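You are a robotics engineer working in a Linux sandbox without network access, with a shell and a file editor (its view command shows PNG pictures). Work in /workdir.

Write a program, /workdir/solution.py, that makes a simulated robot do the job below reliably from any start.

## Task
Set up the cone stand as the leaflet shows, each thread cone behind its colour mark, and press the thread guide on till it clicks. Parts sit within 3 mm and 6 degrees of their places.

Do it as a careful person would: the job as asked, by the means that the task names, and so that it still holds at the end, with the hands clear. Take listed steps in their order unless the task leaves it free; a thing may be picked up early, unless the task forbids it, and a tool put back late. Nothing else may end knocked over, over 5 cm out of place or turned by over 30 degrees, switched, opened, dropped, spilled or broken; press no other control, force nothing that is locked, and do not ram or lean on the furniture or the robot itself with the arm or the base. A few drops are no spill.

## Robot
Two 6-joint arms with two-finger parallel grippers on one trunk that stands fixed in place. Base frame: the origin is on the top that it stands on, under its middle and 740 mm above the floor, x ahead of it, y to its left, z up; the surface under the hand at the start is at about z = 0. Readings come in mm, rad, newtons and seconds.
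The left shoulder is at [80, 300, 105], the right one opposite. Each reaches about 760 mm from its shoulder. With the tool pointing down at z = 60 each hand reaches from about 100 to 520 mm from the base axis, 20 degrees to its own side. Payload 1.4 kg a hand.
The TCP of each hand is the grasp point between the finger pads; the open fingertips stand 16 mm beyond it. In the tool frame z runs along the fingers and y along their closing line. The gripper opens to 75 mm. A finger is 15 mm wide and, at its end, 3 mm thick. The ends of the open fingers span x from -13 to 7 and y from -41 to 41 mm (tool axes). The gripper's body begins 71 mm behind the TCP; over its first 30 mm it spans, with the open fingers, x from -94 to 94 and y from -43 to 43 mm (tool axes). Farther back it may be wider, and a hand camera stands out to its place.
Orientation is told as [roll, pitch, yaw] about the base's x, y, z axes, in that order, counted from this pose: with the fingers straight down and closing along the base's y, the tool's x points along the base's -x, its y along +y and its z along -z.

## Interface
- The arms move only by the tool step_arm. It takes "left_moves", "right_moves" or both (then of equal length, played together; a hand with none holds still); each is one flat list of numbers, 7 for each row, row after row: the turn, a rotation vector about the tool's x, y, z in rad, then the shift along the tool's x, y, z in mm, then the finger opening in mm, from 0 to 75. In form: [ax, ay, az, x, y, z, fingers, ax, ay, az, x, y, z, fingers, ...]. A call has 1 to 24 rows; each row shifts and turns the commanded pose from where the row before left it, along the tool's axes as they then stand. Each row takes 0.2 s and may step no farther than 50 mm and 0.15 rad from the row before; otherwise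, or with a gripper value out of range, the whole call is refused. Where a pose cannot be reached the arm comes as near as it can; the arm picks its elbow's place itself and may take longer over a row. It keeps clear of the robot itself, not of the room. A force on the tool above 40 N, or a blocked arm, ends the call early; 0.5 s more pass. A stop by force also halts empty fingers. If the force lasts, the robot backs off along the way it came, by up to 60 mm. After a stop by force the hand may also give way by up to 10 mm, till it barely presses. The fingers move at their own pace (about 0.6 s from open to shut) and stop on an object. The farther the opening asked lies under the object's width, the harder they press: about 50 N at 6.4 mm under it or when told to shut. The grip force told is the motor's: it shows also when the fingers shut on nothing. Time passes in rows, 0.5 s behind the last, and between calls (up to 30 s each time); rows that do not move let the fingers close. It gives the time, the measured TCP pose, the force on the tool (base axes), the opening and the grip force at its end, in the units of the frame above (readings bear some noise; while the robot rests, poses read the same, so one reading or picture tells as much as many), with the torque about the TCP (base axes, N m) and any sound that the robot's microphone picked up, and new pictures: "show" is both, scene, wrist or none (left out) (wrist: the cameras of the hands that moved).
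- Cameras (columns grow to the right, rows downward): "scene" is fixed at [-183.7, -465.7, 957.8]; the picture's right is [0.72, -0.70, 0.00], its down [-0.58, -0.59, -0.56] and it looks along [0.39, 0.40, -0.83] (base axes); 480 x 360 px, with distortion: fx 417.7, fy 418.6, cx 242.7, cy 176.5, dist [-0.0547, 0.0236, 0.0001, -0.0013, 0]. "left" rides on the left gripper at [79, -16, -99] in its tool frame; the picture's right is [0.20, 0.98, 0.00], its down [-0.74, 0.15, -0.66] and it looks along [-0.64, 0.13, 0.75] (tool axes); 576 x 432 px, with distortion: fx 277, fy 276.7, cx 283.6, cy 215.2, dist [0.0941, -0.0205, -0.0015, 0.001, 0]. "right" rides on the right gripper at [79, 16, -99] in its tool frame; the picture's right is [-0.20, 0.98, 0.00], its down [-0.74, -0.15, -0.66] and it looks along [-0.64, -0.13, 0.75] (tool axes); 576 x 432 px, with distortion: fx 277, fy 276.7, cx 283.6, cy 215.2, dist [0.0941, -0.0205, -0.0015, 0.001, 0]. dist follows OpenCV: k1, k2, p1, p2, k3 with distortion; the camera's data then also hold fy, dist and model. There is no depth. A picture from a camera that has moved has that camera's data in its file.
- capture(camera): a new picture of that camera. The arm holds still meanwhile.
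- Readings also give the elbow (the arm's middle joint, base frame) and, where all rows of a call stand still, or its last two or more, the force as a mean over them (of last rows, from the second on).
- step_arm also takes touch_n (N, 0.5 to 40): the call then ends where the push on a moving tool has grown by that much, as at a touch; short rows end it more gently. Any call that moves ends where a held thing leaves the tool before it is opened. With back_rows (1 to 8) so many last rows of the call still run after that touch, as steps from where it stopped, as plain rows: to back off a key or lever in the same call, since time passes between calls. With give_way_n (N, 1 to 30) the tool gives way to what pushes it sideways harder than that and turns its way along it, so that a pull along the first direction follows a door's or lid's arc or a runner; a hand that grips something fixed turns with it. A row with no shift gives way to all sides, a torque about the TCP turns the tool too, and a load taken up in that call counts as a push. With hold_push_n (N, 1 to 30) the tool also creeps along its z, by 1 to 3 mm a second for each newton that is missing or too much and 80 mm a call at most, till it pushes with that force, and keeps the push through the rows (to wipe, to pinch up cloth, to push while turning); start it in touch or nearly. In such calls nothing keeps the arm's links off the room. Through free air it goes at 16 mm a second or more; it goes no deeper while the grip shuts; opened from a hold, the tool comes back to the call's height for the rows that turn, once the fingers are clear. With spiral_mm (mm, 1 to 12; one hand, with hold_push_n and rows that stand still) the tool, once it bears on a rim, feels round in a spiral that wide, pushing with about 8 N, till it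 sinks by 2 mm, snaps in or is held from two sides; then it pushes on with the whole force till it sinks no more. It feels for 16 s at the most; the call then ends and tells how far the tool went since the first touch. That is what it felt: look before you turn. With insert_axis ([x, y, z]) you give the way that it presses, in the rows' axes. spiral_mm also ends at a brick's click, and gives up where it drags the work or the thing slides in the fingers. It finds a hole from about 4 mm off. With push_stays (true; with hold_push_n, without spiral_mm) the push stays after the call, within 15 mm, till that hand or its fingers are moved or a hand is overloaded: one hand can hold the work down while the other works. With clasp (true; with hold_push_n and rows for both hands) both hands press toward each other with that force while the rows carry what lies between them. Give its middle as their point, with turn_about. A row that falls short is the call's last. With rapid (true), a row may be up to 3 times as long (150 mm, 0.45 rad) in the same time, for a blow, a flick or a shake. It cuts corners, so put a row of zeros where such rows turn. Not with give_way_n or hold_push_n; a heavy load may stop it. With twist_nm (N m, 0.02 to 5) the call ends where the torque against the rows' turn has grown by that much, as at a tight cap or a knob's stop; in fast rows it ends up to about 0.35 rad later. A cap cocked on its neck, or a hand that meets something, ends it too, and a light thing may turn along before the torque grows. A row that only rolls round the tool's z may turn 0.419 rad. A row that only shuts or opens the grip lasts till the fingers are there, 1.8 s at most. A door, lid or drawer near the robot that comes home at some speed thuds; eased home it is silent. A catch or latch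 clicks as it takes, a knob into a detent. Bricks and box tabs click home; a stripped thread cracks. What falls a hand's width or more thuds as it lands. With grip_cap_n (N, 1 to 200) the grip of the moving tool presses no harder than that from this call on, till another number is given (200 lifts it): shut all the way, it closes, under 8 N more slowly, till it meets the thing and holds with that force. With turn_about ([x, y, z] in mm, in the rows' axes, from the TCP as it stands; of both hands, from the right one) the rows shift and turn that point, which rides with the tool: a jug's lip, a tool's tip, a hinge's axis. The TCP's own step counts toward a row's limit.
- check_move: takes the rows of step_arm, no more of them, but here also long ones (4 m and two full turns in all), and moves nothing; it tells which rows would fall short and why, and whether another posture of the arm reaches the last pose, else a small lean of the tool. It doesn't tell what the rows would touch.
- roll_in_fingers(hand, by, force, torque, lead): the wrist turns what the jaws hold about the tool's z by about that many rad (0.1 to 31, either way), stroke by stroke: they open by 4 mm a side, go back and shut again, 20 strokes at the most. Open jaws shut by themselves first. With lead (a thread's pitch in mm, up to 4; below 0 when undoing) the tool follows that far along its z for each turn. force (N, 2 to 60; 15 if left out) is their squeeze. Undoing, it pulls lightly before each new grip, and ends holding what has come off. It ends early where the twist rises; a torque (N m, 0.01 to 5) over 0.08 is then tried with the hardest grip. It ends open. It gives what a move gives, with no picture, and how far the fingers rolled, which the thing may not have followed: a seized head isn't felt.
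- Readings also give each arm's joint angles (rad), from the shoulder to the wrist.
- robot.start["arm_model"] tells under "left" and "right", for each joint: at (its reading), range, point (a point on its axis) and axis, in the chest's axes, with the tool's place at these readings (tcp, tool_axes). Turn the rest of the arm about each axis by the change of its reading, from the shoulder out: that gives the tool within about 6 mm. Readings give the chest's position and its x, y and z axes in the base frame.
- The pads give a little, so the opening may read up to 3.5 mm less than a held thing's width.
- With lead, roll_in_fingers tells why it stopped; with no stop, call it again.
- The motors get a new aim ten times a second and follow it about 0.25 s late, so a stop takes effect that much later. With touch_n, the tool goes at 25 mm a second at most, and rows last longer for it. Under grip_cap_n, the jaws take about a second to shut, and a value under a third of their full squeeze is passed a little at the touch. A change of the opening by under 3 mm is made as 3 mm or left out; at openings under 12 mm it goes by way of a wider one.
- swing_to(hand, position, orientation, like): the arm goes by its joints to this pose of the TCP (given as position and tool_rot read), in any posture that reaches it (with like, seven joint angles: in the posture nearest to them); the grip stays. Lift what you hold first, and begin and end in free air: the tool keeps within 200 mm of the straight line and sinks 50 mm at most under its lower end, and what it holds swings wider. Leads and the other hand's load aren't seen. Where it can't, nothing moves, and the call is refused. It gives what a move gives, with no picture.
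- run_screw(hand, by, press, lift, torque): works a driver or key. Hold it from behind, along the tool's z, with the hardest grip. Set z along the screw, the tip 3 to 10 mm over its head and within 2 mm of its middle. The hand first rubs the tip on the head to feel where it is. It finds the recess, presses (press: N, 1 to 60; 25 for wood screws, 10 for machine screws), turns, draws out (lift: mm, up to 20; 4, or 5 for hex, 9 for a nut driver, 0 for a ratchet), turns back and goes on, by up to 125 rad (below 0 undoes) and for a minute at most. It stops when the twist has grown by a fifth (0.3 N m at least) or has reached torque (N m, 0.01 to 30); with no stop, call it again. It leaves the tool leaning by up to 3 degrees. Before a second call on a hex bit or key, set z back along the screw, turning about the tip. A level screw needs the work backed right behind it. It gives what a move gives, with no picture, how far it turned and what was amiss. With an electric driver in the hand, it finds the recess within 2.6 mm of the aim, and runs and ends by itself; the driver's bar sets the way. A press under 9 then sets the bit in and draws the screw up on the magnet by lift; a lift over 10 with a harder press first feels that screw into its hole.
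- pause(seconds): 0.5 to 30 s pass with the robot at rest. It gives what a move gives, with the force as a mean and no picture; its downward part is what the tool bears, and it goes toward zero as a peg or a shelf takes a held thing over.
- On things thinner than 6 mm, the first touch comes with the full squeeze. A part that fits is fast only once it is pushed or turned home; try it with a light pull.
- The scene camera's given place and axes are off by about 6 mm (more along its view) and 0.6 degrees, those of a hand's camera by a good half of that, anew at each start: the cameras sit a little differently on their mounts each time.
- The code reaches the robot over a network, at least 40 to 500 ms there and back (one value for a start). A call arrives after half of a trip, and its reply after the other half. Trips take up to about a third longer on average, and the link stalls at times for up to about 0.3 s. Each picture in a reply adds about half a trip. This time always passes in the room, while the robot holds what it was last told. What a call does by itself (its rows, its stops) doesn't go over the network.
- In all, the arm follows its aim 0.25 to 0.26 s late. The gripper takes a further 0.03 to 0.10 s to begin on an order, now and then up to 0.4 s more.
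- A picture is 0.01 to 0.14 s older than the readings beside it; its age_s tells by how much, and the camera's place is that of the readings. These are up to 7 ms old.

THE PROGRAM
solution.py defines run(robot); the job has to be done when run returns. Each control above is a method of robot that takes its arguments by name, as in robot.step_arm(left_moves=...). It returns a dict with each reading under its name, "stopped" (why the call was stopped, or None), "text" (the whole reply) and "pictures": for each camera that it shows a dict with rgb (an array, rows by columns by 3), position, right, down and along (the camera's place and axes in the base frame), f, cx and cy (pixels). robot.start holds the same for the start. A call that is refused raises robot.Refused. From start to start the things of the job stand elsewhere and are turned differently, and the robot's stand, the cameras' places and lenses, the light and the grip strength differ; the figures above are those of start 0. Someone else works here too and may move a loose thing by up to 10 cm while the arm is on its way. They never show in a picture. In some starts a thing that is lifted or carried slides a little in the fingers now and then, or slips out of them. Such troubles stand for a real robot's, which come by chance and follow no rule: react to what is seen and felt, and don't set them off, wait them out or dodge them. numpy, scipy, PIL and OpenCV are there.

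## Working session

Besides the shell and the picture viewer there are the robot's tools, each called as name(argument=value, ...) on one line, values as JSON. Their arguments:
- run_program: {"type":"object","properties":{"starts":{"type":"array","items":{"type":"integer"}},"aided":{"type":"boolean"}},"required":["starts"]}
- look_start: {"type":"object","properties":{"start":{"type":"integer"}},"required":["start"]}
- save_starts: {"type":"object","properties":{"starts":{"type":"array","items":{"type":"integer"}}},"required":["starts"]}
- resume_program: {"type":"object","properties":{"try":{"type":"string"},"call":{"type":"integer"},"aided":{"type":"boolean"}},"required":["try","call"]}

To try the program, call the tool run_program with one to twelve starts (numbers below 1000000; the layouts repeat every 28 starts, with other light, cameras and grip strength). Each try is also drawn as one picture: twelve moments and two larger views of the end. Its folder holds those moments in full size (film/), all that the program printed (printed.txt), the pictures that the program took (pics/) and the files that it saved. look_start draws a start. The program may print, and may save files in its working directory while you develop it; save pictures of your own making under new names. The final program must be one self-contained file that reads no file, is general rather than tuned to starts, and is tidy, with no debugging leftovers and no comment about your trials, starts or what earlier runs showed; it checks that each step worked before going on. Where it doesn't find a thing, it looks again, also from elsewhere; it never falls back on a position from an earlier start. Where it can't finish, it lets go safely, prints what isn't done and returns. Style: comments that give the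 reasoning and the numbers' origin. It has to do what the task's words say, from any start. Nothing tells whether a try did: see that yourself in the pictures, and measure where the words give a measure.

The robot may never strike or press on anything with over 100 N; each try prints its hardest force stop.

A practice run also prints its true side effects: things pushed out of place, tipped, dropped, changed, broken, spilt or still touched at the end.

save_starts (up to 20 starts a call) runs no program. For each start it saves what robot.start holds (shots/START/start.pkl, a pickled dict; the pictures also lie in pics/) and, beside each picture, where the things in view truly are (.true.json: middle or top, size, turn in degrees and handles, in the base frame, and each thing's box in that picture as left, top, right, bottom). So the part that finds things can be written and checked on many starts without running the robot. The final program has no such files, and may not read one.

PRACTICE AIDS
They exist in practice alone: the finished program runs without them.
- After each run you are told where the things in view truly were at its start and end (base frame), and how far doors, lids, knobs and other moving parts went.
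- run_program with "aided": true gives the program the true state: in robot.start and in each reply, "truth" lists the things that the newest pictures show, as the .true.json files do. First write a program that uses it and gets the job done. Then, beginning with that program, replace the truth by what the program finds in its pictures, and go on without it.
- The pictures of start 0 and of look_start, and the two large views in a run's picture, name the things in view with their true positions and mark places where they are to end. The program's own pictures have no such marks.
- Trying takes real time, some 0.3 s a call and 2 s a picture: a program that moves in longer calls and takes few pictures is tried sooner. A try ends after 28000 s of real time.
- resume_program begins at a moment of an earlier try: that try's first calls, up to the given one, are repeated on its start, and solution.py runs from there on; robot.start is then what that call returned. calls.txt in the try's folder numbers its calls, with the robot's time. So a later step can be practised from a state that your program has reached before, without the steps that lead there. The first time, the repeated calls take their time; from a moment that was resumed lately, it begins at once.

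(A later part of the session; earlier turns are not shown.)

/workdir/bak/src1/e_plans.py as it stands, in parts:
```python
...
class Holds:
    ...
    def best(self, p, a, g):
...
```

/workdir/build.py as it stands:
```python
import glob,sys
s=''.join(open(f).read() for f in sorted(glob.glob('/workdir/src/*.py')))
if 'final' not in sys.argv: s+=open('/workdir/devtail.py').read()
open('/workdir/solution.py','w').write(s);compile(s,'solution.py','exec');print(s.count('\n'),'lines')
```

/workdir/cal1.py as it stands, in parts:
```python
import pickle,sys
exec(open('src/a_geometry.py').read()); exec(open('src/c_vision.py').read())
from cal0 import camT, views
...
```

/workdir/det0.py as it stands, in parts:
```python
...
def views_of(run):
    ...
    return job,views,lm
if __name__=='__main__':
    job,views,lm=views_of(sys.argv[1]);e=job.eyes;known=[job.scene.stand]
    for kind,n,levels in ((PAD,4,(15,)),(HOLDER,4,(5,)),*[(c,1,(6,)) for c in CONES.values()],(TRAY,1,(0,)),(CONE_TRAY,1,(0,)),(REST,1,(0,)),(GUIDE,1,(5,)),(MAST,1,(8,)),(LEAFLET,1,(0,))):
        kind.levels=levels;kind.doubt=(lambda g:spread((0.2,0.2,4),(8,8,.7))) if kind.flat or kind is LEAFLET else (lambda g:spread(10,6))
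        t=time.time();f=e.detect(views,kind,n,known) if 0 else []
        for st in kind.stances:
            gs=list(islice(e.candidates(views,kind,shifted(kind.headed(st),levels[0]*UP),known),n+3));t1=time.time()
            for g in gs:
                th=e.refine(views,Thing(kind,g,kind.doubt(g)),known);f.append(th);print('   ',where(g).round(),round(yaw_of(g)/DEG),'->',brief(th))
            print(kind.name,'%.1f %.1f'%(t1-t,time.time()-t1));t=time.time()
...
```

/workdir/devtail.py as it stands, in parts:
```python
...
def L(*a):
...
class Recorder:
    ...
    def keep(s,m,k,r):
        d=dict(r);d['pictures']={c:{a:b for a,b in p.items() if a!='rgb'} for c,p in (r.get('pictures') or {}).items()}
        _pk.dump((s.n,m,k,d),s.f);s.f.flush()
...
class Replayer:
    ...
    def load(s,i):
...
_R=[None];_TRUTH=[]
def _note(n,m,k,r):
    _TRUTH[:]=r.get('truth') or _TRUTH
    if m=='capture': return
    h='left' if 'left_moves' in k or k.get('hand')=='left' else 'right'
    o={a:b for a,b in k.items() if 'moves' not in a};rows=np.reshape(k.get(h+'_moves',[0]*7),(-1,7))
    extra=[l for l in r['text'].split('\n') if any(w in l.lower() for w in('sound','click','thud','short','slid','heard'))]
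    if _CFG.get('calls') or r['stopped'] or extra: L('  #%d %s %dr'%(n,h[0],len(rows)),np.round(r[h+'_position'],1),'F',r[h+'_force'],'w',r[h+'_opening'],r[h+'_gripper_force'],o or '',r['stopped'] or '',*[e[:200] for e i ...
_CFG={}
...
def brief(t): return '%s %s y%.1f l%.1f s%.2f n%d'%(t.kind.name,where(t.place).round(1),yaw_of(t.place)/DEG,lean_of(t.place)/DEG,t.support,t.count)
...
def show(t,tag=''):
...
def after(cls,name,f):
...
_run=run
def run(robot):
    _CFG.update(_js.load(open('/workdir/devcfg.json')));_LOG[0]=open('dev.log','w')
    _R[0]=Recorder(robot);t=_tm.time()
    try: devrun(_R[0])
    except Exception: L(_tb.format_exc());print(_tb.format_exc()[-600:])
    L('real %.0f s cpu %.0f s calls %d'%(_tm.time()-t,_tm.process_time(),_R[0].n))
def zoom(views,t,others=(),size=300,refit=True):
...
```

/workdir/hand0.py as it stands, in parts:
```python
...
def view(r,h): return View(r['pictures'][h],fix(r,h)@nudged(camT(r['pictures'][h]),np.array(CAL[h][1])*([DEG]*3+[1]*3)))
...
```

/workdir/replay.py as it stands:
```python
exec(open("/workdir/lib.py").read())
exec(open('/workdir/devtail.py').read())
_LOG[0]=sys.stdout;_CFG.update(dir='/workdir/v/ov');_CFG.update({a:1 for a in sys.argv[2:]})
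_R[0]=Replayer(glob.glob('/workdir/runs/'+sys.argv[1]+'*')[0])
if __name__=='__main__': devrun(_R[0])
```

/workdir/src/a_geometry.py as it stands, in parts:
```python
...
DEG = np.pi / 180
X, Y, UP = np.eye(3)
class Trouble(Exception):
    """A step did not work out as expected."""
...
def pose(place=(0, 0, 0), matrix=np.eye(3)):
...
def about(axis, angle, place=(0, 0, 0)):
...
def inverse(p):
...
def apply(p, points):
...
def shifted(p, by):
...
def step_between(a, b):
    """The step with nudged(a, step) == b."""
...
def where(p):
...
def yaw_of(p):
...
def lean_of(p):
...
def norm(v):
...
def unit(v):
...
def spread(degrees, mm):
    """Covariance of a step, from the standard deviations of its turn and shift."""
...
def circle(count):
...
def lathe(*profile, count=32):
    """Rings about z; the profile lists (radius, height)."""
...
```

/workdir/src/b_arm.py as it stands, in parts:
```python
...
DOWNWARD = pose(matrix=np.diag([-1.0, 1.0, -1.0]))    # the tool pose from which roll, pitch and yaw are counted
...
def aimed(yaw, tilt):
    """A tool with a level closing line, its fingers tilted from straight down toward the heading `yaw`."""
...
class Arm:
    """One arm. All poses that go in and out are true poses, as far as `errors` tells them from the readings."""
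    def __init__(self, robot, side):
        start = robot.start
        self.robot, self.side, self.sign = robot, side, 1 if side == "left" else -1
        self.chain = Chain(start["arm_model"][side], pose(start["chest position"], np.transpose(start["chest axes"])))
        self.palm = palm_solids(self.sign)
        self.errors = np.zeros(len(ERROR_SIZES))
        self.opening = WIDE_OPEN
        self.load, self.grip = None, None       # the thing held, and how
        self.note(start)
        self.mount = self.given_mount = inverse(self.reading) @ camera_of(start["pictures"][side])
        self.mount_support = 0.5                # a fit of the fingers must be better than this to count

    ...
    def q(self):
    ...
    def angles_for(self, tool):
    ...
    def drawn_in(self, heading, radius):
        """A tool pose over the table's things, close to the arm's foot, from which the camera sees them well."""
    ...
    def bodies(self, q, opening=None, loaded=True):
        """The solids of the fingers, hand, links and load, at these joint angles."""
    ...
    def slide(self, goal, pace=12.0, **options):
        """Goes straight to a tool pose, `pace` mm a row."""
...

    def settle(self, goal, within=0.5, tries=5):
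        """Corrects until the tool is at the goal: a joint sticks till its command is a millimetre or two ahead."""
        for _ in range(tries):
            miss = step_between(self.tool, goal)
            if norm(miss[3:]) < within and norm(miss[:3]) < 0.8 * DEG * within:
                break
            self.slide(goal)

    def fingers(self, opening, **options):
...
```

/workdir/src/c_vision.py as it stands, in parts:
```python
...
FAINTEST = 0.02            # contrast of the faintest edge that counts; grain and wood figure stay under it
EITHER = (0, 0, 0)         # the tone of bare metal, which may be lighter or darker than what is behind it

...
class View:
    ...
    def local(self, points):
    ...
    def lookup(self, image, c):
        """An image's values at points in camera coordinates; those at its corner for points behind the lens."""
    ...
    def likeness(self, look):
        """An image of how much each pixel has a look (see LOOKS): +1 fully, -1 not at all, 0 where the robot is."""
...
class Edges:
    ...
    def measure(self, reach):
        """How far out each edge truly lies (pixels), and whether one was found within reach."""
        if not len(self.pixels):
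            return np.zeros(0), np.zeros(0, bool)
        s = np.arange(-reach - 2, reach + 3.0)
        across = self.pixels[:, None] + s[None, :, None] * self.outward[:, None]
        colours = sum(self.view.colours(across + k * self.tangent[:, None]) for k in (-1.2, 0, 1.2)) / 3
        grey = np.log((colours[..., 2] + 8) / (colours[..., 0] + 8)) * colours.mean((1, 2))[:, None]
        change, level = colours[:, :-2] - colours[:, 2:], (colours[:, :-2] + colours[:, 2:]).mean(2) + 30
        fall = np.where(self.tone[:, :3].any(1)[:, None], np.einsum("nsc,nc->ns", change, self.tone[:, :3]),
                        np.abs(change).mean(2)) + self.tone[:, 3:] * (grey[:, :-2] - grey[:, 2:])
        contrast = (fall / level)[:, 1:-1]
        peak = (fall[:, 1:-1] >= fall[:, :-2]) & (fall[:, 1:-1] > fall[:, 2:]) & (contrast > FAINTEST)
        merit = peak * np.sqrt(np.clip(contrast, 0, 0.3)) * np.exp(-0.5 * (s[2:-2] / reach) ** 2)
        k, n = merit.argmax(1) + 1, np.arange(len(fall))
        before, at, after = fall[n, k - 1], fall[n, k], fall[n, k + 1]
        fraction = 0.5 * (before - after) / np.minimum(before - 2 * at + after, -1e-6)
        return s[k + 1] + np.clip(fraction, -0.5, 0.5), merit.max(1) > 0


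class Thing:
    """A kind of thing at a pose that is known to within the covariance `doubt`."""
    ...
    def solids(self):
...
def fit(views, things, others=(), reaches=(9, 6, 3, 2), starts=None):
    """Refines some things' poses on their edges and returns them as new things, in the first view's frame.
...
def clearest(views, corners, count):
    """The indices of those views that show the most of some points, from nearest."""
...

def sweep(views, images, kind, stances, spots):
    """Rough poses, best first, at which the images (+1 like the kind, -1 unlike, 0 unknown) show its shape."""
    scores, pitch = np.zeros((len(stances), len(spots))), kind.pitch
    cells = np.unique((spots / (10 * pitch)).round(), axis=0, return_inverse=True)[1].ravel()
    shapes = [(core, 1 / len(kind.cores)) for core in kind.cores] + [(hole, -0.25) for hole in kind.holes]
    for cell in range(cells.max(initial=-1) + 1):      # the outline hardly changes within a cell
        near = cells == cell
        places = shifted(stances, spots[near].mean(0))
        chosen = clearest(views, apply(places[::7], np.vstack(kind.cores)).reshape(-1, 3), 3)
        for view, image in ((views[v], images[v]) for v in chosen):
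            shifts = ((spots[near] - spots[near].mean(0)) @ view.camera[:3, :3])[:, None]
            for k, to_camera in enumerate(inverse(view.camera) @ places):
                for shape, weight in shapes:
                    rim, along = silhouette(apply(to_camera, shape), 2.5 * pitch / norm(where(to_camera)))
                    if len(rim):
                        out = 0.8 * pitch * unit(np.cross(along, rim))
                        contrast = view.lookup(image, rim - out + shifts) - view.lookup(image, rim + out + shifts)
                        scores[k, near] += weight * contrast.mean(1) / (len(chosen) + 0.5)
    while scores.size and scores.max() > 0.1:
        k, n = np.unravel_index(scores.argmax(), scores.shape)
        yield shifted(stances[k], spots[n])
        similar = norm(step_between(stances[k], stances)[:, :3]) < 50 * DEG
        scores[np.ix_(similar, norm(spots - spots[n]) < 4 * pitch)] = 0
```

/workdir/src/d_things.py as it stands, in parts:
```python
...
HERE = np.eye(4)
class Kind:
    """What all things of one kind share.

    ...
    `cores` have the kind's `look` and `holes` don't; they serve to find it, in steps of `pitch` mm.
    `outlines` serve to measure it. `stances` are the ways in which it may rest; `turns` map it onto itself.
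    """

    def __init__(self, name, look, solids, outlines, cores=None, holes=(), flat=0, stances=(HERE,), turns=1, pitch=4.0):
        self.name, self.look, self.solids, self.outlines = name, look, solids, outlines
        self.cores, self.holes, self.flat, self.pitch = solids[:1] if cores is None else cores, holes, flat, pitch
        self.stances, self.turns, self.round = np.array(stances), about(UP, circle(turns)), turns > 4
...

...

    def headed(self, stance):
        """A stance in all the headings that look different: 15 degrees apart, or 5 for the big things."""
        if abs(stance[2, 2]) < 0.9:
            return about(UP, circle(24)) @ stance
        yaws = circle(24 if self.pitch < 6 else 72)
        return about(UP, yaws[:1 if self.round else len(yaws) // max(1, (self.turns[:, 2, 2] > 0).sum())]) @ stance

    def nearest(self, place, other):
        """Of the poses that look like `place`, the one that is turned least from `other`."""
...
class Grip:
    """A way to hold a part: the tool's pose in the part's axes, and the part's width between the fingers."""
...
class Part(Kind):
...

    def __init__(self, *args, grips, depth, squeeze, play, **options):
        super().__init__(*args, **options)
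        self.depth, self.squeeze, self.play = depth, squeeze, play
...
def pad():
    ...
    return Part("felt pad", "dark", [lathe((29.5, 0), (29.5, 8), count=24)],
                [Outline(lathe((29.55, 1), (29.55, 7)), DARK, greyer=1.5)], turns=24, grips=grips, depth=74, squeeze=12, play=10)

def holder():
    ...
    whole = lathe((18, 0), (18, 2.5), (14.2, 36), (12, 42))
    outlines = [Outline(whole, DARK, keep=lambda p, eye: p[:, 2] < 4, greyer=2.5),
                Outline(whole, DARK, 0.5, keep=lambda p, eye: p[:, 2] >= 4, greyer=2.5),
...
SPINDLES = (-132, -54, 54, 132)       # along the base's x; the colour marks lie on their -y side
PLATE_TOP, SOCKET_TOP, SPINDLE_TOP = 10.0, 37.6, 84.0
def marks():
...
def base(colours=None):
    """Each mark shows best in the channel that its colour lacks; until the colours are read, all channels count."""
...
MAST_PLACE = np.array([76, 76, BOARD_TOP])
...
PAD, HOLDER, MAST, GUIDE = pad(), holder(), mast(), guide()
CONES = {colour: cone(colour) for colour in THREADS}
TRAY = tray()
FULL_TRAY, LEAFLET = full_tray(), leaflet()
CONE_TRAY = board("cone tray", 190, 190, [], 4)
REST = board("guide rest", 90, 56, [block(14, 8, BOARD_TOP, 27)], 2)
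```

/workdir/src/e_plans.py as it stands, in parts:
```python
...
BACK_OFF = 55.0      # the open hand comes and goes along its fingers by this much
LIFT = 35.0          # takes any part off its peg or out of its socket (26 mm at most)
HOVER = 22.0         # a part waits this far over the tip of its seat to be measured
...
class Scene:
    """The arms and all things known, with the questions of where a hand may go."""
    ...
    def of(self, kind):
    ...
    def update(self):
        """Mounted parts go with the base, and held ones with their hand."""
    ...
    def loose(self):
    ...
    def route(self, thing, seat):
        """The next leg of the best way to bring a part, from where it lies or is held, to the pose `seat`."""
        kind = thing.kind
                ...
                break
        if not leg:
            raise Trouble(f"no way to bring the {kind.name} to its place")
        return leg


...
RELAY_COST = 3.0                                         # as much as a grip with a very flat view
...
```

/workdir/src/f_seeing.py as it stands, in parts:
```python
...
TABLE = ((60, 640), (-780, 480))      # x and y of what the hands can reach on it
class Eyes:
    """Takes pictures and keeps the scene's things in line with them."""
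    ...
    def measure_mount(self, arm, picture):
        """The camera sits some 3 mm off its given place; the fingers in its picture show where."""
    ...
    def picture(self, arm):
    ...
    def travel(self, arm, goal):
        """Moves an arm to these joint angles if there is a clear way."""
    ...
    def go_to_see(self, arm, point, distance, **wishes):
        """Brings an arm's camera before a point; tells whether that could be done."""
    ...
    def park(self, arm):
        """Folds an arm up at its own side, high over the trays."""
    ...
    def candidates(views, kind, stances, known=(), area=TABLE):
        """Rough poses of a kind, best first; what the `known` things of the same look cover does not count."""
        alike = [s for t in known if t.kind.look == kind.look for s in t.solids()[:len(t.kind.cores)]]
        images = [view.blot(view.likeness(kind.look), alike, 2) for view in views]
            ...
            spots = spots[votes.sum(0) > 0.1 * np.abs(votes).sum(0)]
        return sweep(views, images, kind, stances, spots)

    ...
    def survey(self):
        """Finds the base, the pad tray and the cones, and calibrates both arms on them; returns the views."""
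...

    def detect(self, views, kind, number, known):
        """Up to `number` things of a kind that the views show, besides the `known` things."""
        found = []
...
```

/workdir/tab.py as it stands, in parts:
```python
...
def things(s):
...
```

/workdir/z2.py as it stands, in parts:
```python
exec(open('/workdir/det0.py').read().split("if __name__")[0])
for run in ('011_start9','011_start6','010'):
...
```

```bash
cd /workdir; python3 - <<'E'
p='src/c_vision.py';s=open(p).read()
s=s.replace("return s[k + 1] + np.clip(fraction, -0.5, 0.5), merit.max(1) > 0","return s[k + 1] + np.clip(fraction, -0.5, 0.5) + BLEED * (self.tone[:, 3] > 0), merit.max(1) > 0")
s=s.replace("EITHER = (0, 0, 0) ","BLEED = 0.45               # pixels by which a bright ground eats into the outline of a dark part\nEITHER = (0, 0, 0) ")
open(p,'w').write(s)
p='src/d_things.py';s=open(p).read()
s=s.replace("greyer=2.5","greyer=2")
s=s.replace("lathe((29.55, 1), (29.55, 7))","lathe((29.5, 0.7), (29.5, 7.3))")
s=s.replace('''`outlines` serve to measure it. `stances` are the ways in which it may rest; `turns` map it onto itself.
    """

    def __init__(self, name, look, solids, outlines, cores=None, holes=(), flat=0, stances=(HERE,), turns=1, pitch=4.0):
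        self.name, self.look, self.solids, self.outlines = name, look, solids, outlines
''','''`outlines` serve to measure it. `stances` are the ways in which it may rest, at about one of the `levels`.
    `turns` map it onto itself.
    """

    def __init__(self, name, look, solids, outlines, cores=None, holes=(), flat=0, stances=(HERE,), levels=(0,),
                 turns=1, pitch=4.0):
        self.name, self.look, self.solids, self.outlines, self.levels = name, look, solids, outlines, levels
''')
s=s.replace('''    def __init__(self, *args, grips, depth, squeeze, play, **options):
        super().__init__(*args, **options)''','''    def __init__(self, *args, grips, depth, squeeze, play, levels=(5,), **options):
        super().__init__(*args, levels=levels, **options)''')
s=s.replace("turns=24, grips=grips, depth=74,","turns=24, levels=(15, 4), grips=grips, depth=74,")
open(p,'w').write(s)

p='src/f_seeing.py';s=open(p).read()
i=s.index("\n    def detect(")
s=s[:i]+'''
    def read_marks(self, views):
        """The colours of the base's marks, in the order of the spindles."""
        spots = apply(self.scene.stand.place, np.array([m.mean(0) for m in marks()]))
        likes = {colour: sum(v.lookup(v.likeness(colour), v.local(spots)) for v in views) for colour in CONES}
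        return max(permutations(CONES), key=lambda order: sum(likes[colour][k] for k, colour in enumerate(order)))

    def refine(self, views, kind, guess, others, doubt=None):
        """Fits one thing in the views that show it best."""
        if doubt is None:
            doubt = spread(10, 6) if isinstance(kind, Part) else spread((0.2, 0.2, 4), (8, 8, 0.7))
        chosen = [views[k] for k in clearest(views, apply(guess, np.vstack(kind.cores)), 3)]
        return fit(chosen or views[-1:], [Thing(kind, guess, doubt)], others, reaches=(10, 10, 7, 4, 3, 2))[0]

    def detect(self, views, kind, number, known, area=TABLE, stances=None):
        """Up to `number` things of a kind that the views show, besides the `known` things."""
        found = []

        def offer(thing, enough):
            """False fits have up to half of their outline met, true ones mostly over three quarters."""
            middle = apply(thing.place, kind.middle)
            apart = all(norm(middle - apply(t.place, t.kind.middle)) > 22 for t in known + found if t.kind.look == kind.look)
            if len(found) < number and apart and thing.support > enough and thing.count > 35:
                found.append(thing)

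        for group in stances or [shifted(kind.headed(s), z * UP) for s in kind.stances for z in kind.levels]:
            tried = []
            for guess in islice(self.candidates(views, kind, group, known + found, area), 6 + 2 * number):
                tried.append(self.refine(views, kind, guess, known + found))
                offer(tried[-1], 0.8)
                if len(found) == number:
                    return found
            for thing in sorted(tried, key=lambda t: -t.support)[:2 * number]:
                offer(self.refine(views, kind, thing.place, known + found), 0.6)
            if len(found) == number:
                break
        return found

    def take_stock(self, views):
        """Finds all loose things anew in these views; returns the kinds of which some are missing."""
        scene = self.scene
        known = [t for t in scene.things if t is scene.stand or t.seat is not None or t not in scene.loose()]
        missing = []

        def seek(kind, number=1, near=None, **wishes):
            number -= sum(t.kind is kind for t in known)
            if near is not None:
                wishes["area"] = np.asarray(near)[:2, None] + (-130, 130)
            found = self.detect(views, kind, number, known, **wishes) if number else []
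            known.extend(found)
            if len(found) < number:
                missing.append(kind)
            return found

        def seek_board(kind, parts):
            """Boards are faint. They are sought near where they were, or near their parts, and else stay as known."""
            last = [t for t in scene.things if t.kind.name == kind.name]
            if last:
                stances = [about(UP, yaw_of(last[0].place) + np.arange(-30, 31, 5) * DEG)]
                if not seek(kind, near=where(last[0].place), stances=stances):
                    known.append(Thing(kind, last[0].place))
            elif any(t.kind in parts for t in known):
                seek(kind, near=np.mean([where(t.place) for t in known if t.kind in parts], 0))

        for kind in (PAD, HOLDER):
            seek(kind, len(SPINDLES))
        for kind in (*CONES.values(), GUIDE):
            seek(kind)
        for kind, parts in ((TRAY, [PAD]), (CONE_TRAY, list(CONES.values())), (REST, [GUIDE])):
            seek_board(kind, parts)
        if not any(t.kind is MAST for t in known):
            # Upright it mirrors the wood, but it can stand only in the tray's socket.
            standing = [self.refine(views, MAST, t.place @ pose(MAST_PLACE), known, spread(0.7, 1.5))
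                        for t in known if t.kind is TRAY]
            known += [t for t in standing if t.support > 0.5]
            seek(MAST, stances=[MAST.headed(MAST.stances[1])])
        seek(LEAFLET, near=where(scene.stand.place) + 230 * X, stances=[about(UP, np.arange(-40, 41, 5) * DEG)])
        scene.things = known
        return missing
'''
s=s.replace("""        for colour in CONES}""","""        for colour in CONES}""")
s=s.replace("alike = [s for t in known if t.kind.look == kind.look for s in t.solids()[:len(t.kind.cores)]]","""greys = {"dark": ("dark",), "metal": ("dark", "pale", "metal"), "pale": ("pale",)}.get(kind.look, (kind.look,))
        alike = [s for t in known if t.kind.look in greys for s in t.solids()]""")
open(p,'w').write(s)
E
python3 - <<'E'
s=open('/workdir/det0.py').read();s=s[:s.index("if __name__")]+'''if __name__=='__main__':
  for run in sys.argv[1].split(','):
    job,views,lm=views_of(run);e=job.eyes;sc=job.scene;_CFG.update({a:1 for a in sys.argv[2:]})
    sc.things=[sc.stand,Thing(FULL_TRAY,lm['pad tray'])];t=time.time();print(e.read_marks(views[3:]))
    print('missing',[k.name for k in e.take_stock(views[3:])],'%.0fs'%(time.time()-t))
    for t in sc.things: print('  ',brief(t))
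    ims=[zoom(t.made[0][:1],t,t.made[2],200)[0] for t in sc.things if hasattr(t,'made')];ims+=[ims[0]*0]*(-len(ims)%9)
    cv2.imwrite('v/m_%s.png'%run,np.vstack([np.hstack(ims[k:k+9]) for k in range(0,len(ims),9)]))
'''
open('/workdir/det0.py','w').write(s)
E
python3 det0.py 011_start9,011_start6; python3 mont.py v/m.png 1 1 v/m_011_start9.png v/m_011_start6.png
```

```text
('yellow', 'green', 'red', 'blue')
missing [] 15s
   base [ 272.5 -130.1    0.4] y-91.8 l0.0 s0.00 n0
   felt pad [342.  249.   13.2] y0.0 l0.7 s0.93 n101
   felt pad [267.  247.6  12.5] y0.0 l0.4 s0.97 n116
   felt pad [264.4 174.4  11.8] y-0.0 l0.3 s0.95 n116
   felt pad [264.3  96.   13.9] y0.0 l0.5 s0.88 n84
   cone holder [366.   66.6   5.4] y0.0 l0.6 s0.86 n99
   cone holder [340.7 172.7   7.7] y-0.0 l1.2 s0.90 n96
   cone holder [417.2 171.4   8.2] y0.0 l2.1 s0.86 n84
   cone holder [433.6 292.   15.8] y-89.9 l94.7 s0.77 n61
   yellow thread cone [ 394.4 -422.9    6.7] y0.0 l0.4 s0.83 n169
   green thread cone [ 269.3 -479.     7.4] y0.0 l0.4 s0.99 n220
   red thread cone [ 360.3 -512.4    7. ] y-0.0 l0.4 s0.91 n169
   blue thread cone [ 303.7 -388.7    7.4] y0.0 l0.4 s0.97 n203
   thread guide [ 421.  -115.5    7.4] y84.5 l1.1 s0.96 n208
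   pad tray [340.2 172.5  -1.4] y-90.9 l0.1 s0.95 n279
   cone tray [ 331.6 -451.    -0.9] y69.5 l0.1 s0.98 n127
   guide rest [ 420.5 -116.7   -0.4] y85.7 l0.1 s1.00 n81
   mast [412.9  95.1   6.5] y-91.0 l0.6 s0.71 n114
   leaflet [ 509.7 -103.5    0.9] y-6.0 l0.1 s0.95 n164
('yellow', 'green', 'red', 'blue')
missing ['thread guide'] 18s
   base [ 241.5 -162.5    0.4] y-90.2 l0.0 s0.00 n0
   felt pad [217.6 113.   12.9] y0.0 l0.5 s0.97 n115
   felt pad [268.7 274.9  12.3] y-0.0 l0.3 s1.00 n114
   felt pad [204.6 188.9  12.4] y0.0 l0.9 s0.99 n143
   felt pad [191.9 264.5  13.1] y0.0 l0.2 s0.86 n87
   cone holder [280.1 199.2   6. ] y0.0 l0.2 s0.92 n109
   cone holder [293.2 125.6   6.1] y-0.0 l0.5 s0.91 n103
   cone holder [355.5 212.3   7.5] y0.0 l0.8 s0.92 n91
   cone holder [420.4 293.    1.6] y-0.0 l2.2 s0.88 n80
   yellow thread cone [ 368.5 -483.     7.3] y-0.0 l0.9 s0.87 n159
   green thread cone [ 232.  -529.3    7.5] y-0.0 l0.2 s0.87 n181
   red thread cone [ 328.6 -546.6    7.1] y-0.0 l0.3 s0.92 n162
   blue thread cone [ 250.6 -434.     7.3] y-0.0 l0.3 s0.99 n227
   pad tray [279.3 199.5  -0.5] y-80.7 l0.1 s0.97 n335
   cone tray [ 289.1 -490.2   -0.7] y79.6 l0.1 s0.98 n131
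   mast [367.4 137.6   6.9] y-80.6 l0.1 s0.76 n207
   leaflet [ 443.4 -135.1    0.7] y0.4 l0.0 s0.89 n179
```

View /workdir/v/m.png

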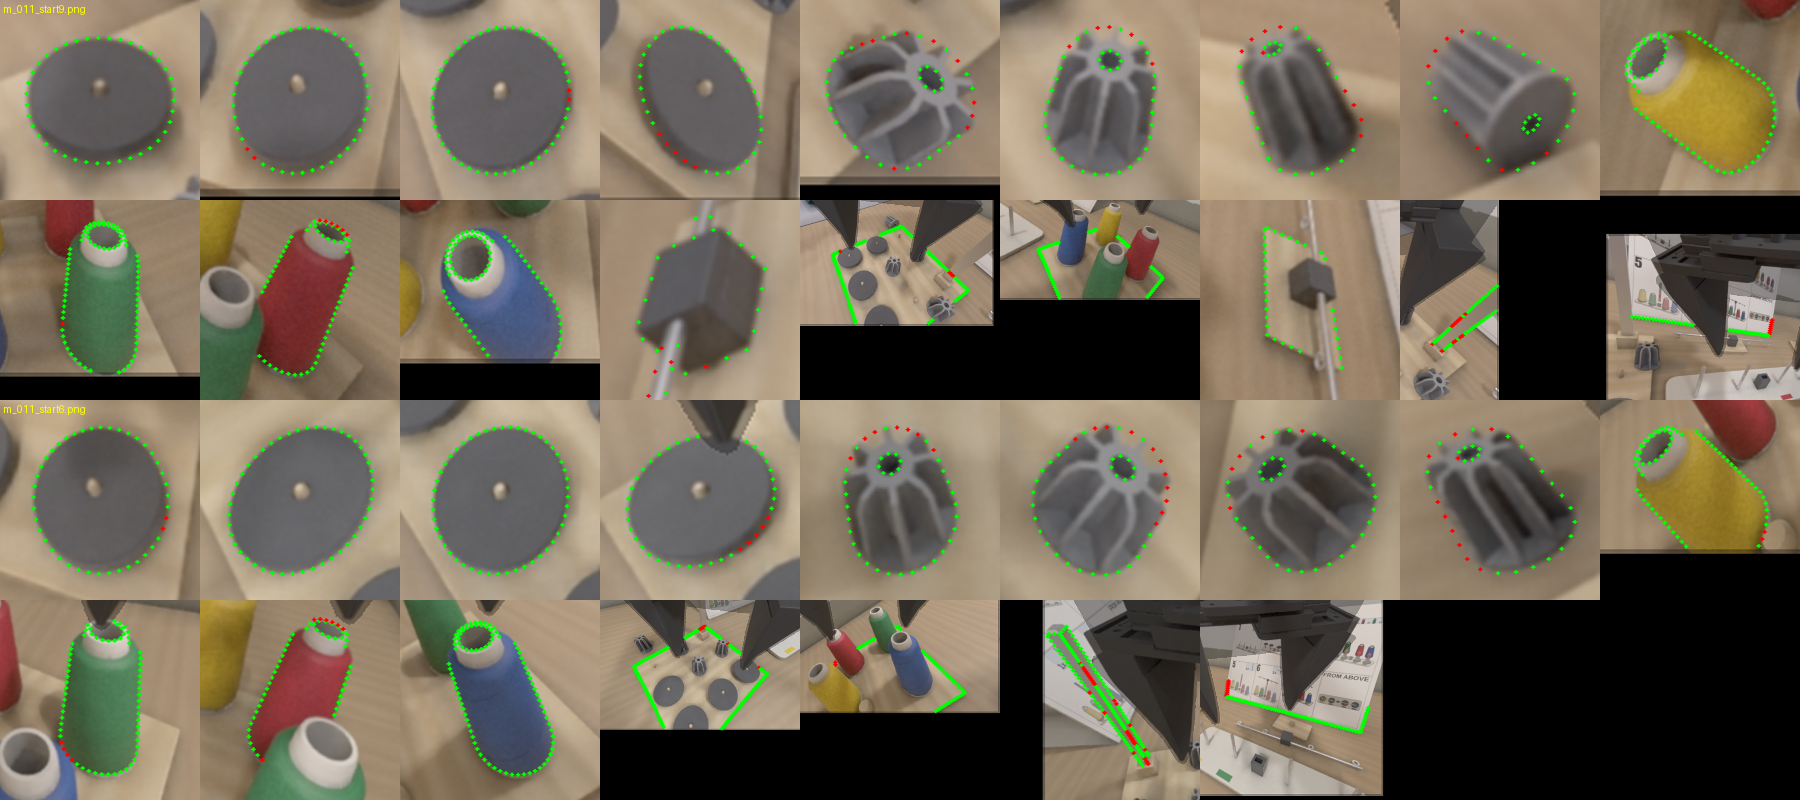

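```bash
cd /workdir; python3 - <<'E'
p='src/d_things.py';s=open(p).read()
i=s.index("    def headed(");j=s.index("    def nearest(")
s=s[:i]+'''    def headed(self, stance):
        """A stance in all the headings that look different: 15 degrees apart, or 5 if a core is long."""
        poses = about(UP, circle(24 if np.ptp(np.vstack(self.cores), axis=0).max() < 120 else 72)) @ stance
        alike = [k for k, p in enumerate(poses) if k and norm(step_between(p, stance @ self.turns)[:, :3]).min() < 0.01]
        return poses[:min(alike, default=None)]

'''+s[j:]
open(p,'w').write(s)
p='src/c_vision.py';s=open(p).read()
s=s.replace('''def sweep(views, images, kind, stances, spots):
    """Rough poses, best first, at which the images (+1 like the kind, -1 unlike, 0 unknown) show its shape."""''','''def sweep(views, images, kind, stances, spots, apart):
    """Rough poses, best first, at which the images (+1 like the kind, -1 unlike, 0 unknown) show its shape.

    Poses at one spot differ by the angle `apart` at least.
    """''')
s=s.replace("< 50 * DEG","< apart")
open(p,'w').write(s)
p='src/f_seeing.py';s=open(p).read()
s=s.replace("        return sweep(views, images, kind, stances, spots)","        return sweep(views, images, kind, stances, spots, (10 if kind is GUIDE else 50) * DEG)    # its hub tells no heading")
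s=s.replace("6 + 2 * number)","30 if kind is GUIDE else 6 + 2 * number)")
open(p,'w').write(s)
E
python3 det0.py 011_start6 | grep -i "guide\|missing"
```

```text
missing [] 21s
   thread guide [ 352.5 -189.7    6.9] y-88.7 l82.2 s0.77 n222
   guide rest [ 386.6 -192.2   -0.6] y83.2 l0.0 s1.00 n116
```

```bash
cd /workdir; python3 - <<'E'
p='src/f_seeing.py';s=open(p).read()
s+='''
    def measure(self, views, things):
        """Refits things that should be about where they are believed to be, and notes their poses."""
        scene = self.scene
        scene.update()
        doubts = [spread(0.7, 3) if t is scene.stand else spread(1.5 if t.kind is MAST else 4, 3) for t in things]
        found = fit(views, [Thing(t.kind, t.place, doubt) for t, doubt in zip(things, doubts)],
                    [t for t in scene.things if t not in things], reaches=(16, 12, 8, 5, 3, 2, 2))
        for thing, result in zip(things, found):
            if result.support < 0.5 or result.count < 25:
                raise Trouble(f"the {thing.kind.name} is not where it was")
        for thing, result in zip(things, found):
            thing.place = result.place
            for arm in scene.arms:
                if arm.load is thing:
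                    arm.grip = Grip(0 * UP, inverse(thing.place) @ arm.tool, 0 * UP, arm.grip.width)
        scene.update()
        return found
'''
open(p,'w').write(s)
E
cat > src/g_job.py <<'E'


# ---------------------------------------------------------------- the job

TOUCH = 6.0        # the joints' friction alone stays under this in a slow straight move


class Job:
    def __init__(self, robot):
        self.arms = [Arm(robot, side) for side in ("left", "right")]
        self.scene = Scene(self.arms)
        self.eyes = Eyes(robot, self.scene)
        self.colours = None
        for arm in self.arms:
            self.eyes.measure_mount(arm, robot.start["pictures"][arm.side])

    def prepare(self):
        for arm in self.arms:      # straight up from between whatever is near, then back toward the shoulder
            arm.slide(shifted(aimed(yaw_of(arm.tool @ DOWNWARD), 15 * DEG), where(arm.tool) + 60 * UP))
            arm.slide(arm.drawn_in(arm.q[0], 170), 25)
        views = self.eyes.survey()
        self.colours = self.eyes.read_marks(views)
        self.scene.stand.kind = base(self.colours)
        self.stock(views[3:])

    def stock(self, views):
        missing = self.eyes.take_stock(views)
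        self.scene.floor = 0.0
        if LEAFLET not in missing:
            del self.scene.walls[1:]

    def steps(self):
        """The leaflet's steps: for each, the kinds of part and their poses on the base."""
        on_pad = PLATE_TOP + 8
        return [[(PAD, pose((u, 0, PLATE_TOP))) for u in SPINDLES],
                [(HOLDER, pose((u, 0, on_pad))) for u in SPINDLES],
                [(CONES[colour], pose((u, 0, on_pad))) for colour, u in zip(self.colours, SPINDLES)],
                [(MAST, pose(PLATE_TOP * UP))],
                [(GUIDE, pose((PLATE_TOP + 196 - GUIDE.depth) * UP))]]

    def open_seats(self):
        """The empty seats of the first step that is not done."""
        for step in self.steps():
            empty = [(kind, seat) for kind, seat in step
                     if not any(t.seat is not None and np.allclose(t.seat, seat) for t in self.scene.of(kind))]
            if empty:
                return empty
        return []

    def choose(self):
        """A part and a seat for it, with the first leg of its route.

        Far seats come first, so that no hand has to reach over mounted parts; near parts, for the same reason.
        """
        scene, best = self.scene, None
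        pairs = [(thing, seat) for kind, seat in self.open_seats() for thing in scene.of(kind) if thing.seat is None]
        pairs = [pair for pair in pairs if pair[0] not in scene.loose()] or pairs
        if not pairs:
            raise Trouble(f"the {self.open_seats()[0][0].name} is not to be seen")
        stock = np.mean([where(thing.place) for thing, _ in pairs], 0)
        pairs.sort(key=lambda pair: (-norm(where(scene.stand.place @ pair[1]) - stock), where(pair[0].place)[0]))
        for thing, seat in pairs:
            leg = scene.route(thing, scene.stand.place @ seat)
            if leg and (best is None or leg.cost < best[2].cost):
                best = thing, seat, leg
            if best and (best[2].last or best[2].cost < 2 * RELAY_COST):
                break
        if not best:
            raise Trouble(f"no way to bring the {pairs[0][0].kind.name} to its place")
        return best

    def advance(self):
        """Picks up a part unless one is held, and brings it to its seat or to a place on the way there."""
        thing, seat, leg = self.choose()
        if not leg.arm.load:
            self.pick(leg.arm, thing, leg.grip, leg.take)
            leg = self.scene.route(thing, self.scene.stand.place @ seat)
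            if not leg:
                raise Trouble(f"the {thing.kind.name} sits askew in the hand")
        if leg.last:
            self.put_on(leg.arm, seat, leg.give)
        else:
            self.set_down(leg.arm, leg.give)

    def go(self, arm, tool):
        other = self.scene.other(arm)
        self.eyes.park(other)
        if not self.eyes.travel(arm, arm.angles_for(tool)):
            raise Trouble(f"no clear way for the {arm.side} hand")
        arm.settle(tool, 1.5)

    def pick(self, arm, thing, grip, tool):
        kind = thing.kind
        arm.fingers(grip.width + kind.play)
        self.go(arm, tool @ pose(-BACK_OFF * UP))
        for _ in range(3):       # seen from here, the part's pose bears the same error as the hand's
            self.eyes.measure([self.eyes.picture(arm)], [thing])
            tool = kind.nearest(thing.place, arm.tool @ inverse(grip.tool)) @ grip.tool
            miss = norm(where(tool @ pose(-BACK_OFF * UP)) - where(arm.tool))
            arm.slide(tool @ pose(-BACK_OFF * UP))
            if miss < 5:
                break
        arm.settle(tool @ pose(-24 * UP), 1.0)
        if arm.feel(tool, TOUCH) > 3:
            raise Trouble(f"the fingers met something before the {kind.name}")
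        arm.settle(tool, 0.8)
        arm.fingers(0, grip_cap_n=kind.squeeze)
        if not grip.width - 6 < arm.width < grip.width + 3:
            raise Trouble(f"the fingers did not shut on the {kind.name}")
        arm.load, arm.grip = thing, Grip(0 * UP, inverse(thing.place) @ arm.tool, 0 * UP, grip.width)
        arm.slide(shifted(arm.tool, LIFT * UP), 5)
        self.eyes.measure([self.eyes.picture(arm)], [thing])

    def over(self, arm, seat, height):
        """The tool pose that holds the arm's load this high over its seat."""
        place = self.scene.stand.place @ pose(height * UP) @ seat
        return arm.load.kind.nearest(place, arm.tool @ inverse(arm.grip.tool)) @ arm.grip.tool

    def post_watcher(self, arm, seat):
        """Brings the other hand's camera to see the seat from the side, out of the carrying hand's way."""
        scene, kind = self.scene, arm.load.kind
        tip = apply(scene.stand.place @ seat, (kind.depth + HOVER / 2) * UP)
        seated = self.over(arm, seat, 0)
        way = arm.angles_for(np.array([self.over(arm, seat, kind.depth / 2), seated, seated @ pose(-BACK_OFF * UP)]))
        swept = [solid for body in arm.bodies(way, loaded=False) for solid in body]
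        across = unit((tip - where(arm.camera)) * (1, 1, 0))
        return self.eyes.go_to_see(scene.other(arm), tip, 150, also=swept, across=across, steep=0.45)

    def put_on(self, arm, seat, tool):
        scene, thing = self.scene, arm.load
        kind, depth = thing.kind, thing.kind.depth
        self.go(arm, shifted(tool, (depth + HOVER) * UP))
        cameras = [arm]
        for attempt in range(4):
            if len(cameras) == 1 and (attempt or not kind.round) and self.post_watcher(arm, seat):
                cameras.append(scene.other(arm))
            for _ in range(3):
                self.eyes.measure([self.eyes.picture(camera) for camera in cameras], [scene.stand, thing])
                miss = step_between(arm.tool, self.over(arm, seat, depth + HOVER))
                arm.settle(self.over(arm, seat, depth + HOVER), 1.0)
                if norm(miss[3:]) < 3 and norm(miss[:3]) < 2 * DEG:
                    break
            arm.settle(self.over(arm, seat, depth + 4), 0.4, 7)
            if arm.feel(self.over(arm, seat, depth - 12), TOUCH) < 6:
                break
            arm.slide(self.over(arm, seat, depth + HOVER))
        else:
            raise Trouble(f"the {kind.name} does not go on")
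        arm.feel(self.over(arm, seat, 0.5), TOUCH)
        self.release(arm)
        thing.place = kind.nearest(scene.stand.place @ seat, thing.place)
        self.eyes.measure([self.eyes.picture(camera) for camera in cameras], [scene.stand, thing])
        thing.seat = seat
        scene.update()

    def set_down(self, arm, tool):
        thing = arm.load
        self.go(arm, shifted(tool, LIFT * UP))
        place = tool @ inverse(arm.grip.tool)
        self.eyes.measure([self.eyes.picture(arm)], [thing])
        tool = thing.kind.nearest(place, thing.place) @ arm.grip.tool
        arm.settle(shifted(tool, 12 * UP), 1.0)
        arm.feel(shifted(tool, -4 * UP), 4)
        self.release(arm)
        self.eyes.measure([self.eyes.picture(arm)], [thing])

    def release(self, arm):
        self.scene.update()
        opening = arm.grip.width + arm.load.kind.play
        arm.load = None
        arm.fingers(opening)
        arm.slide(arm.tool @ pose(-BACK_OFF * UP), 8)

    def work(self):
        while self.open_seats():
            self.advance()


def run(robot):
    job = Job(robot)
    job.prepare()
    job.work()
E
python3 - <<'E'
p='/workdir/src/b_arm.py';s=open(p).read()
s=s.replace('''    def settle(self''','''    def feel(self, goal, force):
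        """Goes slowly to a tool pose unless it meets this force; returns how far short of it that happened."""
        stopped = self.slide(goal, 4.0, touch_n=force)["stopped"]
        return norm(where(goal) - where(self.tool)) if stopped else 0.0

    def settle(self''')
open(p,'w').write(s)
p='/workdir/src/e_plans.py';s=open(p).read()
s=s.replace('''        if not leg:
            raise Trouble(f"no way to bring the {kind.name} to its place")
        return leg
''','''        return leg
''').replace("to the pose `seat`.\"\"\"","to the pose `seat`; or None.\"\"\"")
open(p,'w').write(s)
E
cat > devhooks.py <<'E'
def _cal(r,t,self,view,landmark,seen):
    if _CFG.get('cal') or self.cuts: L('cal #%d %s'%(_R[0].n,view.arm.side[0]),brief(seen),'-> cost %.0f'%self.cost,self.cuts or '',where(landmark.place).round(1),'%.1fs'%t)
    self.n=getattr(self,'n',0)+1;_CFG['calinfo']='%d sightings cost %.0f'%(self.n,self.cost)
after(Calibration,'add',_cal)
after(Eyes,'sight',lambda r,t,self,view,kind,*a:None if r or kind.round else L('no sight #%d'%_R[0].n,kind.name,'%.1fs'%t))
after(Scene,'way',lambda r,t,self,arm,goal:L('  way',arm.side,'none' if r is None else len(r),'%.1fs'%t) if r is None or t>4 else None)
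after(Eyes,'survey',lambda r,t,self:L('survey #%d'%_R[0].n,_CFG['calinfo'],'mounts',*['%.2f'%a.mount_support for a in self.scene.arms],*[a.errors[:6]/DEG for a in self.scene.arms]))
def _stock(r,t,self,views):
    L('stock #%d %d views %.0fs missing'%(_R[0].n,len(views),t),[k.name for k in r])
    L('   ','; '.join('%s %s l%.0f s%.2f'%(t.kind.name.replace('thread ','').replace('cone h','h').replace('felt ',''),apply(t.place,t.kind.middle).round().astype(int),lean_of(t.place)/DEG,t.support) for t in self.scene.things if t.seat is None))
after(Eyes,'take_stock',_stock)
_measure=Eyes.measure;_LAST=[None]
def measure(self,views,things,*a,**k):
    self.scene.update();before=[t.place for t in things];tag=''
    try: return _measure(self,views,things,*a,**k)
    except Trouble: tag=' FAIL';raise
    finally:
        vs,out,others=_LAST[0]
        L('  see #%d v%d'%(_R[0].n,len(views)),' | '.join('%s d%s %.1fdeg s%.2f n%d'%(t.kind.name.split()[-1],(where(t.place)-where(b)).round(1),norm(step_between(b,t.place)[:3])/DEG,t.support,t.count) for t,b in zip(out,before)),
          'rel %s %s'%((lambda d:(where(d).round(1),(d[:2,2]/DEG).round(1)))(inverse(out[0].place)@out[1].place)) if len(out)==2 else 'at %s'%where(out[0].place).round(1),tag)
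        if _CFG.get('draw'): show(out[-1])
Eyes.measure=measure
_fit2=fit
def fit(views,things,others=(),*a,**k):
    out=_fit2(views,things,others,*a,**k);_LAST[0]=out[0].made;return out
def _tilt(tool): return np.degrees(np.arccos(-tool[2,2]))
after(Job,'choose',lambda r,t,self:L('== #%d %.0fs'%(_R[0].n,self.arms[0].reply['clock']),r[0].kind.name,where(r[0].place).round(),'->',where(r[1]),r[2].arm.side,'cost %.1f'%r[2].cost,'tilt %.0f'%_tilt(r[2].take),'' if r[2].last else 'RELAY %s'%where(r[2].give).round(),'%.1fs'%t))
after(Arm,'feel',lambda r,t,self,goal,force:L('  feel #%d short %.1f'%(_R[0].n,r),'miss',(where(self.tool)-where(goal)).round(1),'F',self.reply[self.side+'_force']))
after(Arm,'fingers',lambda r,t,self,o,**k:L('  grip #%d'%_R[0].n,self.width,r[self.side+'_gripper_force']) if o==0 else None)
after(Job,'post_watcher',lambda r,t,self,*a:L('  watcher',r,'%.1fs'%t))
def _kinds(job): return {k.name:k for k in [PAD,HOLDER,MAST,GUIDE,TRAY,CONE_TRAY,REST,LEAFLET,*CONES.values(),base(job.colours)]}
def snapshot(job):
    sc=job.scene
    d=dict(start={k:v for k,v in _CFG['start'].items() if k!='pictures'},colours=job.colours,walls=sc.walls,floor=sc.floor,things=[(t.kind.name,t.place,t.seat) for t in sc.things],
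      arms=[dict({k:getattr(a,k) for k in('errors','mount','given_mount','mount_support','opening','reading','width','reply')},load=sc.things.index(a.load) if a.load else None,grip=a.grip and a.grip.__dict__) for a in job.arms])
    for a in d['arms']: a['reply']={k:v for k,v in a['reply'].items() if k!='pictures'}
    _os.makedirs('snap',exist_ok=True);_pk.dump(d,open('snap/%d.pkl'%_R[0].n,'wb'))
def restore(robot,path):
    d=_pk.load(open(path,'rb'));_CFG['start']=d['start'];real=robot.start;mm=Eyes.measure_mount;Eyes.measure_mount=lambda *a:None
    robot.start=dict(d['start'],pictures={s:dict(position=(0,0,0),right=X,down=Y,along=UP) for s in('left','right')});job=Job(robot);robot.start=real;Eyes.measure_mount=mm
    sc=job.scene;job.colours=d['colours'];sc.walls=d['walls'];sc.floor=d['floor'];K=_kinds(job)
    for n,p,s in d['things']: t=Thing(K[n],p);t.seat=s;sc.things.append(t)
    sc.stand=[t for t in sc.things if t.kind.name=='base'][0]
    for a,x in zip(job.arms,d['arms']):
        a.__dict__.update(x);a.load=None if x['load'] is None else sc.things[x['load']]
        if x['grip']: a.grip=Grip.__new__(Grip);a.grip.__dict__.update(x['grip'])
    return job
_advance=Job.advance
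class Enough(BaseException): pass
def advance(self):
    if not isinstance(_R[0],Replayer): snapshot(self)
    _CFG['count']=_CFG.get('count',0)+1
    if _CFG['count']>_CFG.get('limit',999): raise Enough
    _advance(self)
Job.advance=advance
def devrun(robot):
    _CFG['start']=robot.start
    try:
        if _CFG.get('resume'):
            import glob as _g
            run_,n=_CFG['resume'];job=restore(robot,_g.glob('/workdir/runs/%s*/snap/%d.pkl'%(run_,n))[0]);robot.n=n
            exec(_CFG.get('code',''),dict(globals(),job=job));job.work()
        else: _run(robot)
    except Enough: L('limit reached')
E
sed -i "s/_R\[0\]=Recorder(robot);t=_tm.time()/_js.dump(_CFG,open('cfg.json','w'));_R[0]=Recorder(robot,_CFG.get('resume',[0,0])[1]);t=_tm.time()/; s/print(_tb.format_exc()\[-600:\])/print(_tb.format_exc()[-100:])/" devtail.py
python3 - <<'E'
p='/workdir/replay.py';s=open(p).read()
s=s.replace("if __name__","if _os.path.exists(_R[0].run+'/cfg.json'): _CFG.update({k:v for k,v in _js.load(open(_R[0].run+'/cfg.json')).items() if k in('resume','code','limit')})\nif __name__")
open(p,'w').write(s)
E
echo '{"draw":1,"limit":6}' > devcfg.json; python3 build.py
```

```text
1635 lines
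```

run_program(starts=[3,0])

```text
start 3: the program ran to its end; ended at 275 s after 84 calls; force stops 0; side effects: none; picture: runs/012_start3/film.png
truly, at the start (base frame, mm): cone stand base middle [285.0, -120.0, 42.0], turned -85.0 degrees; flat mast middle [412.0, 147.0, 106.0], turned -90.0 degrees; felt pad middle [261.0, 300.0, 19.0], turned -90.0 degrees; cone holder middle [334.0, 201.0, 29.0], turned 92.0 degrees; yellow thread cone middle [431.0, -419.0, 61.0], turned -102.0 degrees; felt pad middle [261.0, 224.0, 19.0], turned -90.0 degrees; cone holder middle [336.0, 148.0, 29.0], turned -90.0 degrees; green thread cone middle [316.0, -492.0, 61.0], turned -102.0 degrees; felt pad middle [260.0, 148.0, 19.0], turned -90.0 degrees; cone holder middle [441.0, 328.0, 29.0], turned 139.0 degrees; red thread cone middle [410.0, -512.0, 61.0], turned -102.0 degrees; felt pad middle [337.0, 300.0, 19.0], turned -90.0 degrees; cone holder middle [436.0, 187.0, 29.0], turned 169.0 degrees; blue thread cone middle [337.0, -398.0, 61.0], turned -102.0 degrees; thread guide middle [410.0, -69.0, 22.0], turned -88.0 degrees; thread cone board middle [373.0, -455.0, 12.0], turned -102.0 degrees
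truly, at the end (base frame, mm): cone stand base middle [285.0, -120.0, 42.0], turned -85.0 degrees; flat mast middle [412.0, 147.0, 106.0], turned -90.0 degrees; felt pad middle [261.0, 300.0, 19.0], turned -90.0 degrees; cone holder middle [334.0, 201.0, 29.0], turned 92.0 degrees; yellow thread cone middle [431.0, -419.0, 61.0], turned -102.0 degrees; felt pad middle [261.0, 224.0, 19.0], turned -90.0 degrees; cone holder middle [336.0, 148.0, 29.0], turned -90.0 degrees; green thread cone middle [316.0, -492.0, 61.0], turned -102.0 degrees; felt pad middle [260.0, 148.0, 19.0], turned -90.0 degrees; cone holder middle [441.0, 328.0, 29.0], turned 139.0 degrees; red thread cone middle [410.0, -512.0, 61.0], turned -102.0 degrees; felt pad middle [337.0, 300.0, 19.0], turned -90.0 degrees; cone holder middle [436.0, 187.0, 29.0], turned 169.0 degrees; blue thread cone middle [337.0, -398.0, 61.0], turned -102.0 degrees; thread guide middle [410.0, -69.0, 22.0], turned -88.0 degrees; pad and holder board middle [337.0, 224.0, 17.0], turned -90.0 degrees
omething before the {kind.name}")
<run_path>.Trouble: the fingers met something before the felt pad

start 0: the program ran to its end; ended at 205 s after 55 calls; force stops 0; side effects: none; picture: runs/012_start0/film.png
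truly, at the start (base frame, mm): cone stand base middle [183.0, -70.0, 42.0], turned -91.0 degrees; flat mast middle [319.0, 193.0, 106.0], turned -91.0 degrees; felt pad middle [168.0, 347.0, 19.0], turned -91.0 degrees; cone holder middle [243.0, 270.0, 29.0], turned -91.0 degrees; yellow thread cone middle [282.0, -340.0, 61.0], turned -70.0 degrees; felt pad middle [167.0, 271.0, 19.0], turned -91.0 degrees; cone holder middle [273.0, 202.0, 29.0], turned -118.0 degrees; green thread cone middle [225.0, -463.0, 61.0], turned -70.0 degrees; felt pad middle [167.0, 195.0, 19.0], turned -91.0 degrees; cone holder middle [369.0, 348.0, 26.0], turned -47.0 degrees; red thread cone middle [315.0, -430.0, 61.0], turned -70.0 degrees; felt pad middle [244.0, 346.0, 19.0], turned -91.0 degrees; cone holder middle [367.0, 283.0, 26.0], turned -97.0 degrees; blue thread cone middle [192.0, -373.0, 61.0], turned -70.0 degrees; thread guide middle [285.0, -15.0, 22.0], turned 83.0 degrees; pad and holder board middle [243.0, 270.0, 17.0], turned -91.0 degrees
truly, at the end (base frame, mm): cone stand base middle [183.0, -70.0, 42.0], turned -91.0 degrees; flat mast middle [319.0, 193.0, 106.0], turned -91.0 degrees; felt pad middle [168.0, 347.0, 19.0], turned -91.0 degrees; cone holder middle [243.0, 270.0, 29.0], turned -91.0 degrees; yellow thread cone middle [282.0, -340.0, 61.0], turned -70.0 degrees; felt pad middle [167.0, 271.0, 19.0], turned -91.0 degrees; cone holder middle [273.0, 202.0, 29.0], turned -118.0 degrees; green thread cone middle [225.0, -463.0, 61.0], turned -70.0 degrees; felt pad middle [167.0, 195.0, 19.0], turned -91.0 degrees; cone holder middle [369.0, 348.0, 26.0], turned -47.0 degrees; red thread cone middle [315.0, -430.0, 61.0], turned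 -70.0 degrees; felt pad middle [244.0, 346.0, 19.0], turned -91.0 degrees; cone holder middle [367.0, 283.0, 26.0], turned -97.0 degrees; blue thread cone middle [192.0, -373.0, 61.0], turned -70.0 degrees; thread guide middle [285.0, -15.0, 22.0], turned 83.0 degrees; pad and holder board middle [243.0, 270.0, 17.0], turned -91.0 degrees
(f"the {thing.kind.name} is not where it was")
<run_path>.Trouble: the felt pad is not where it was
```

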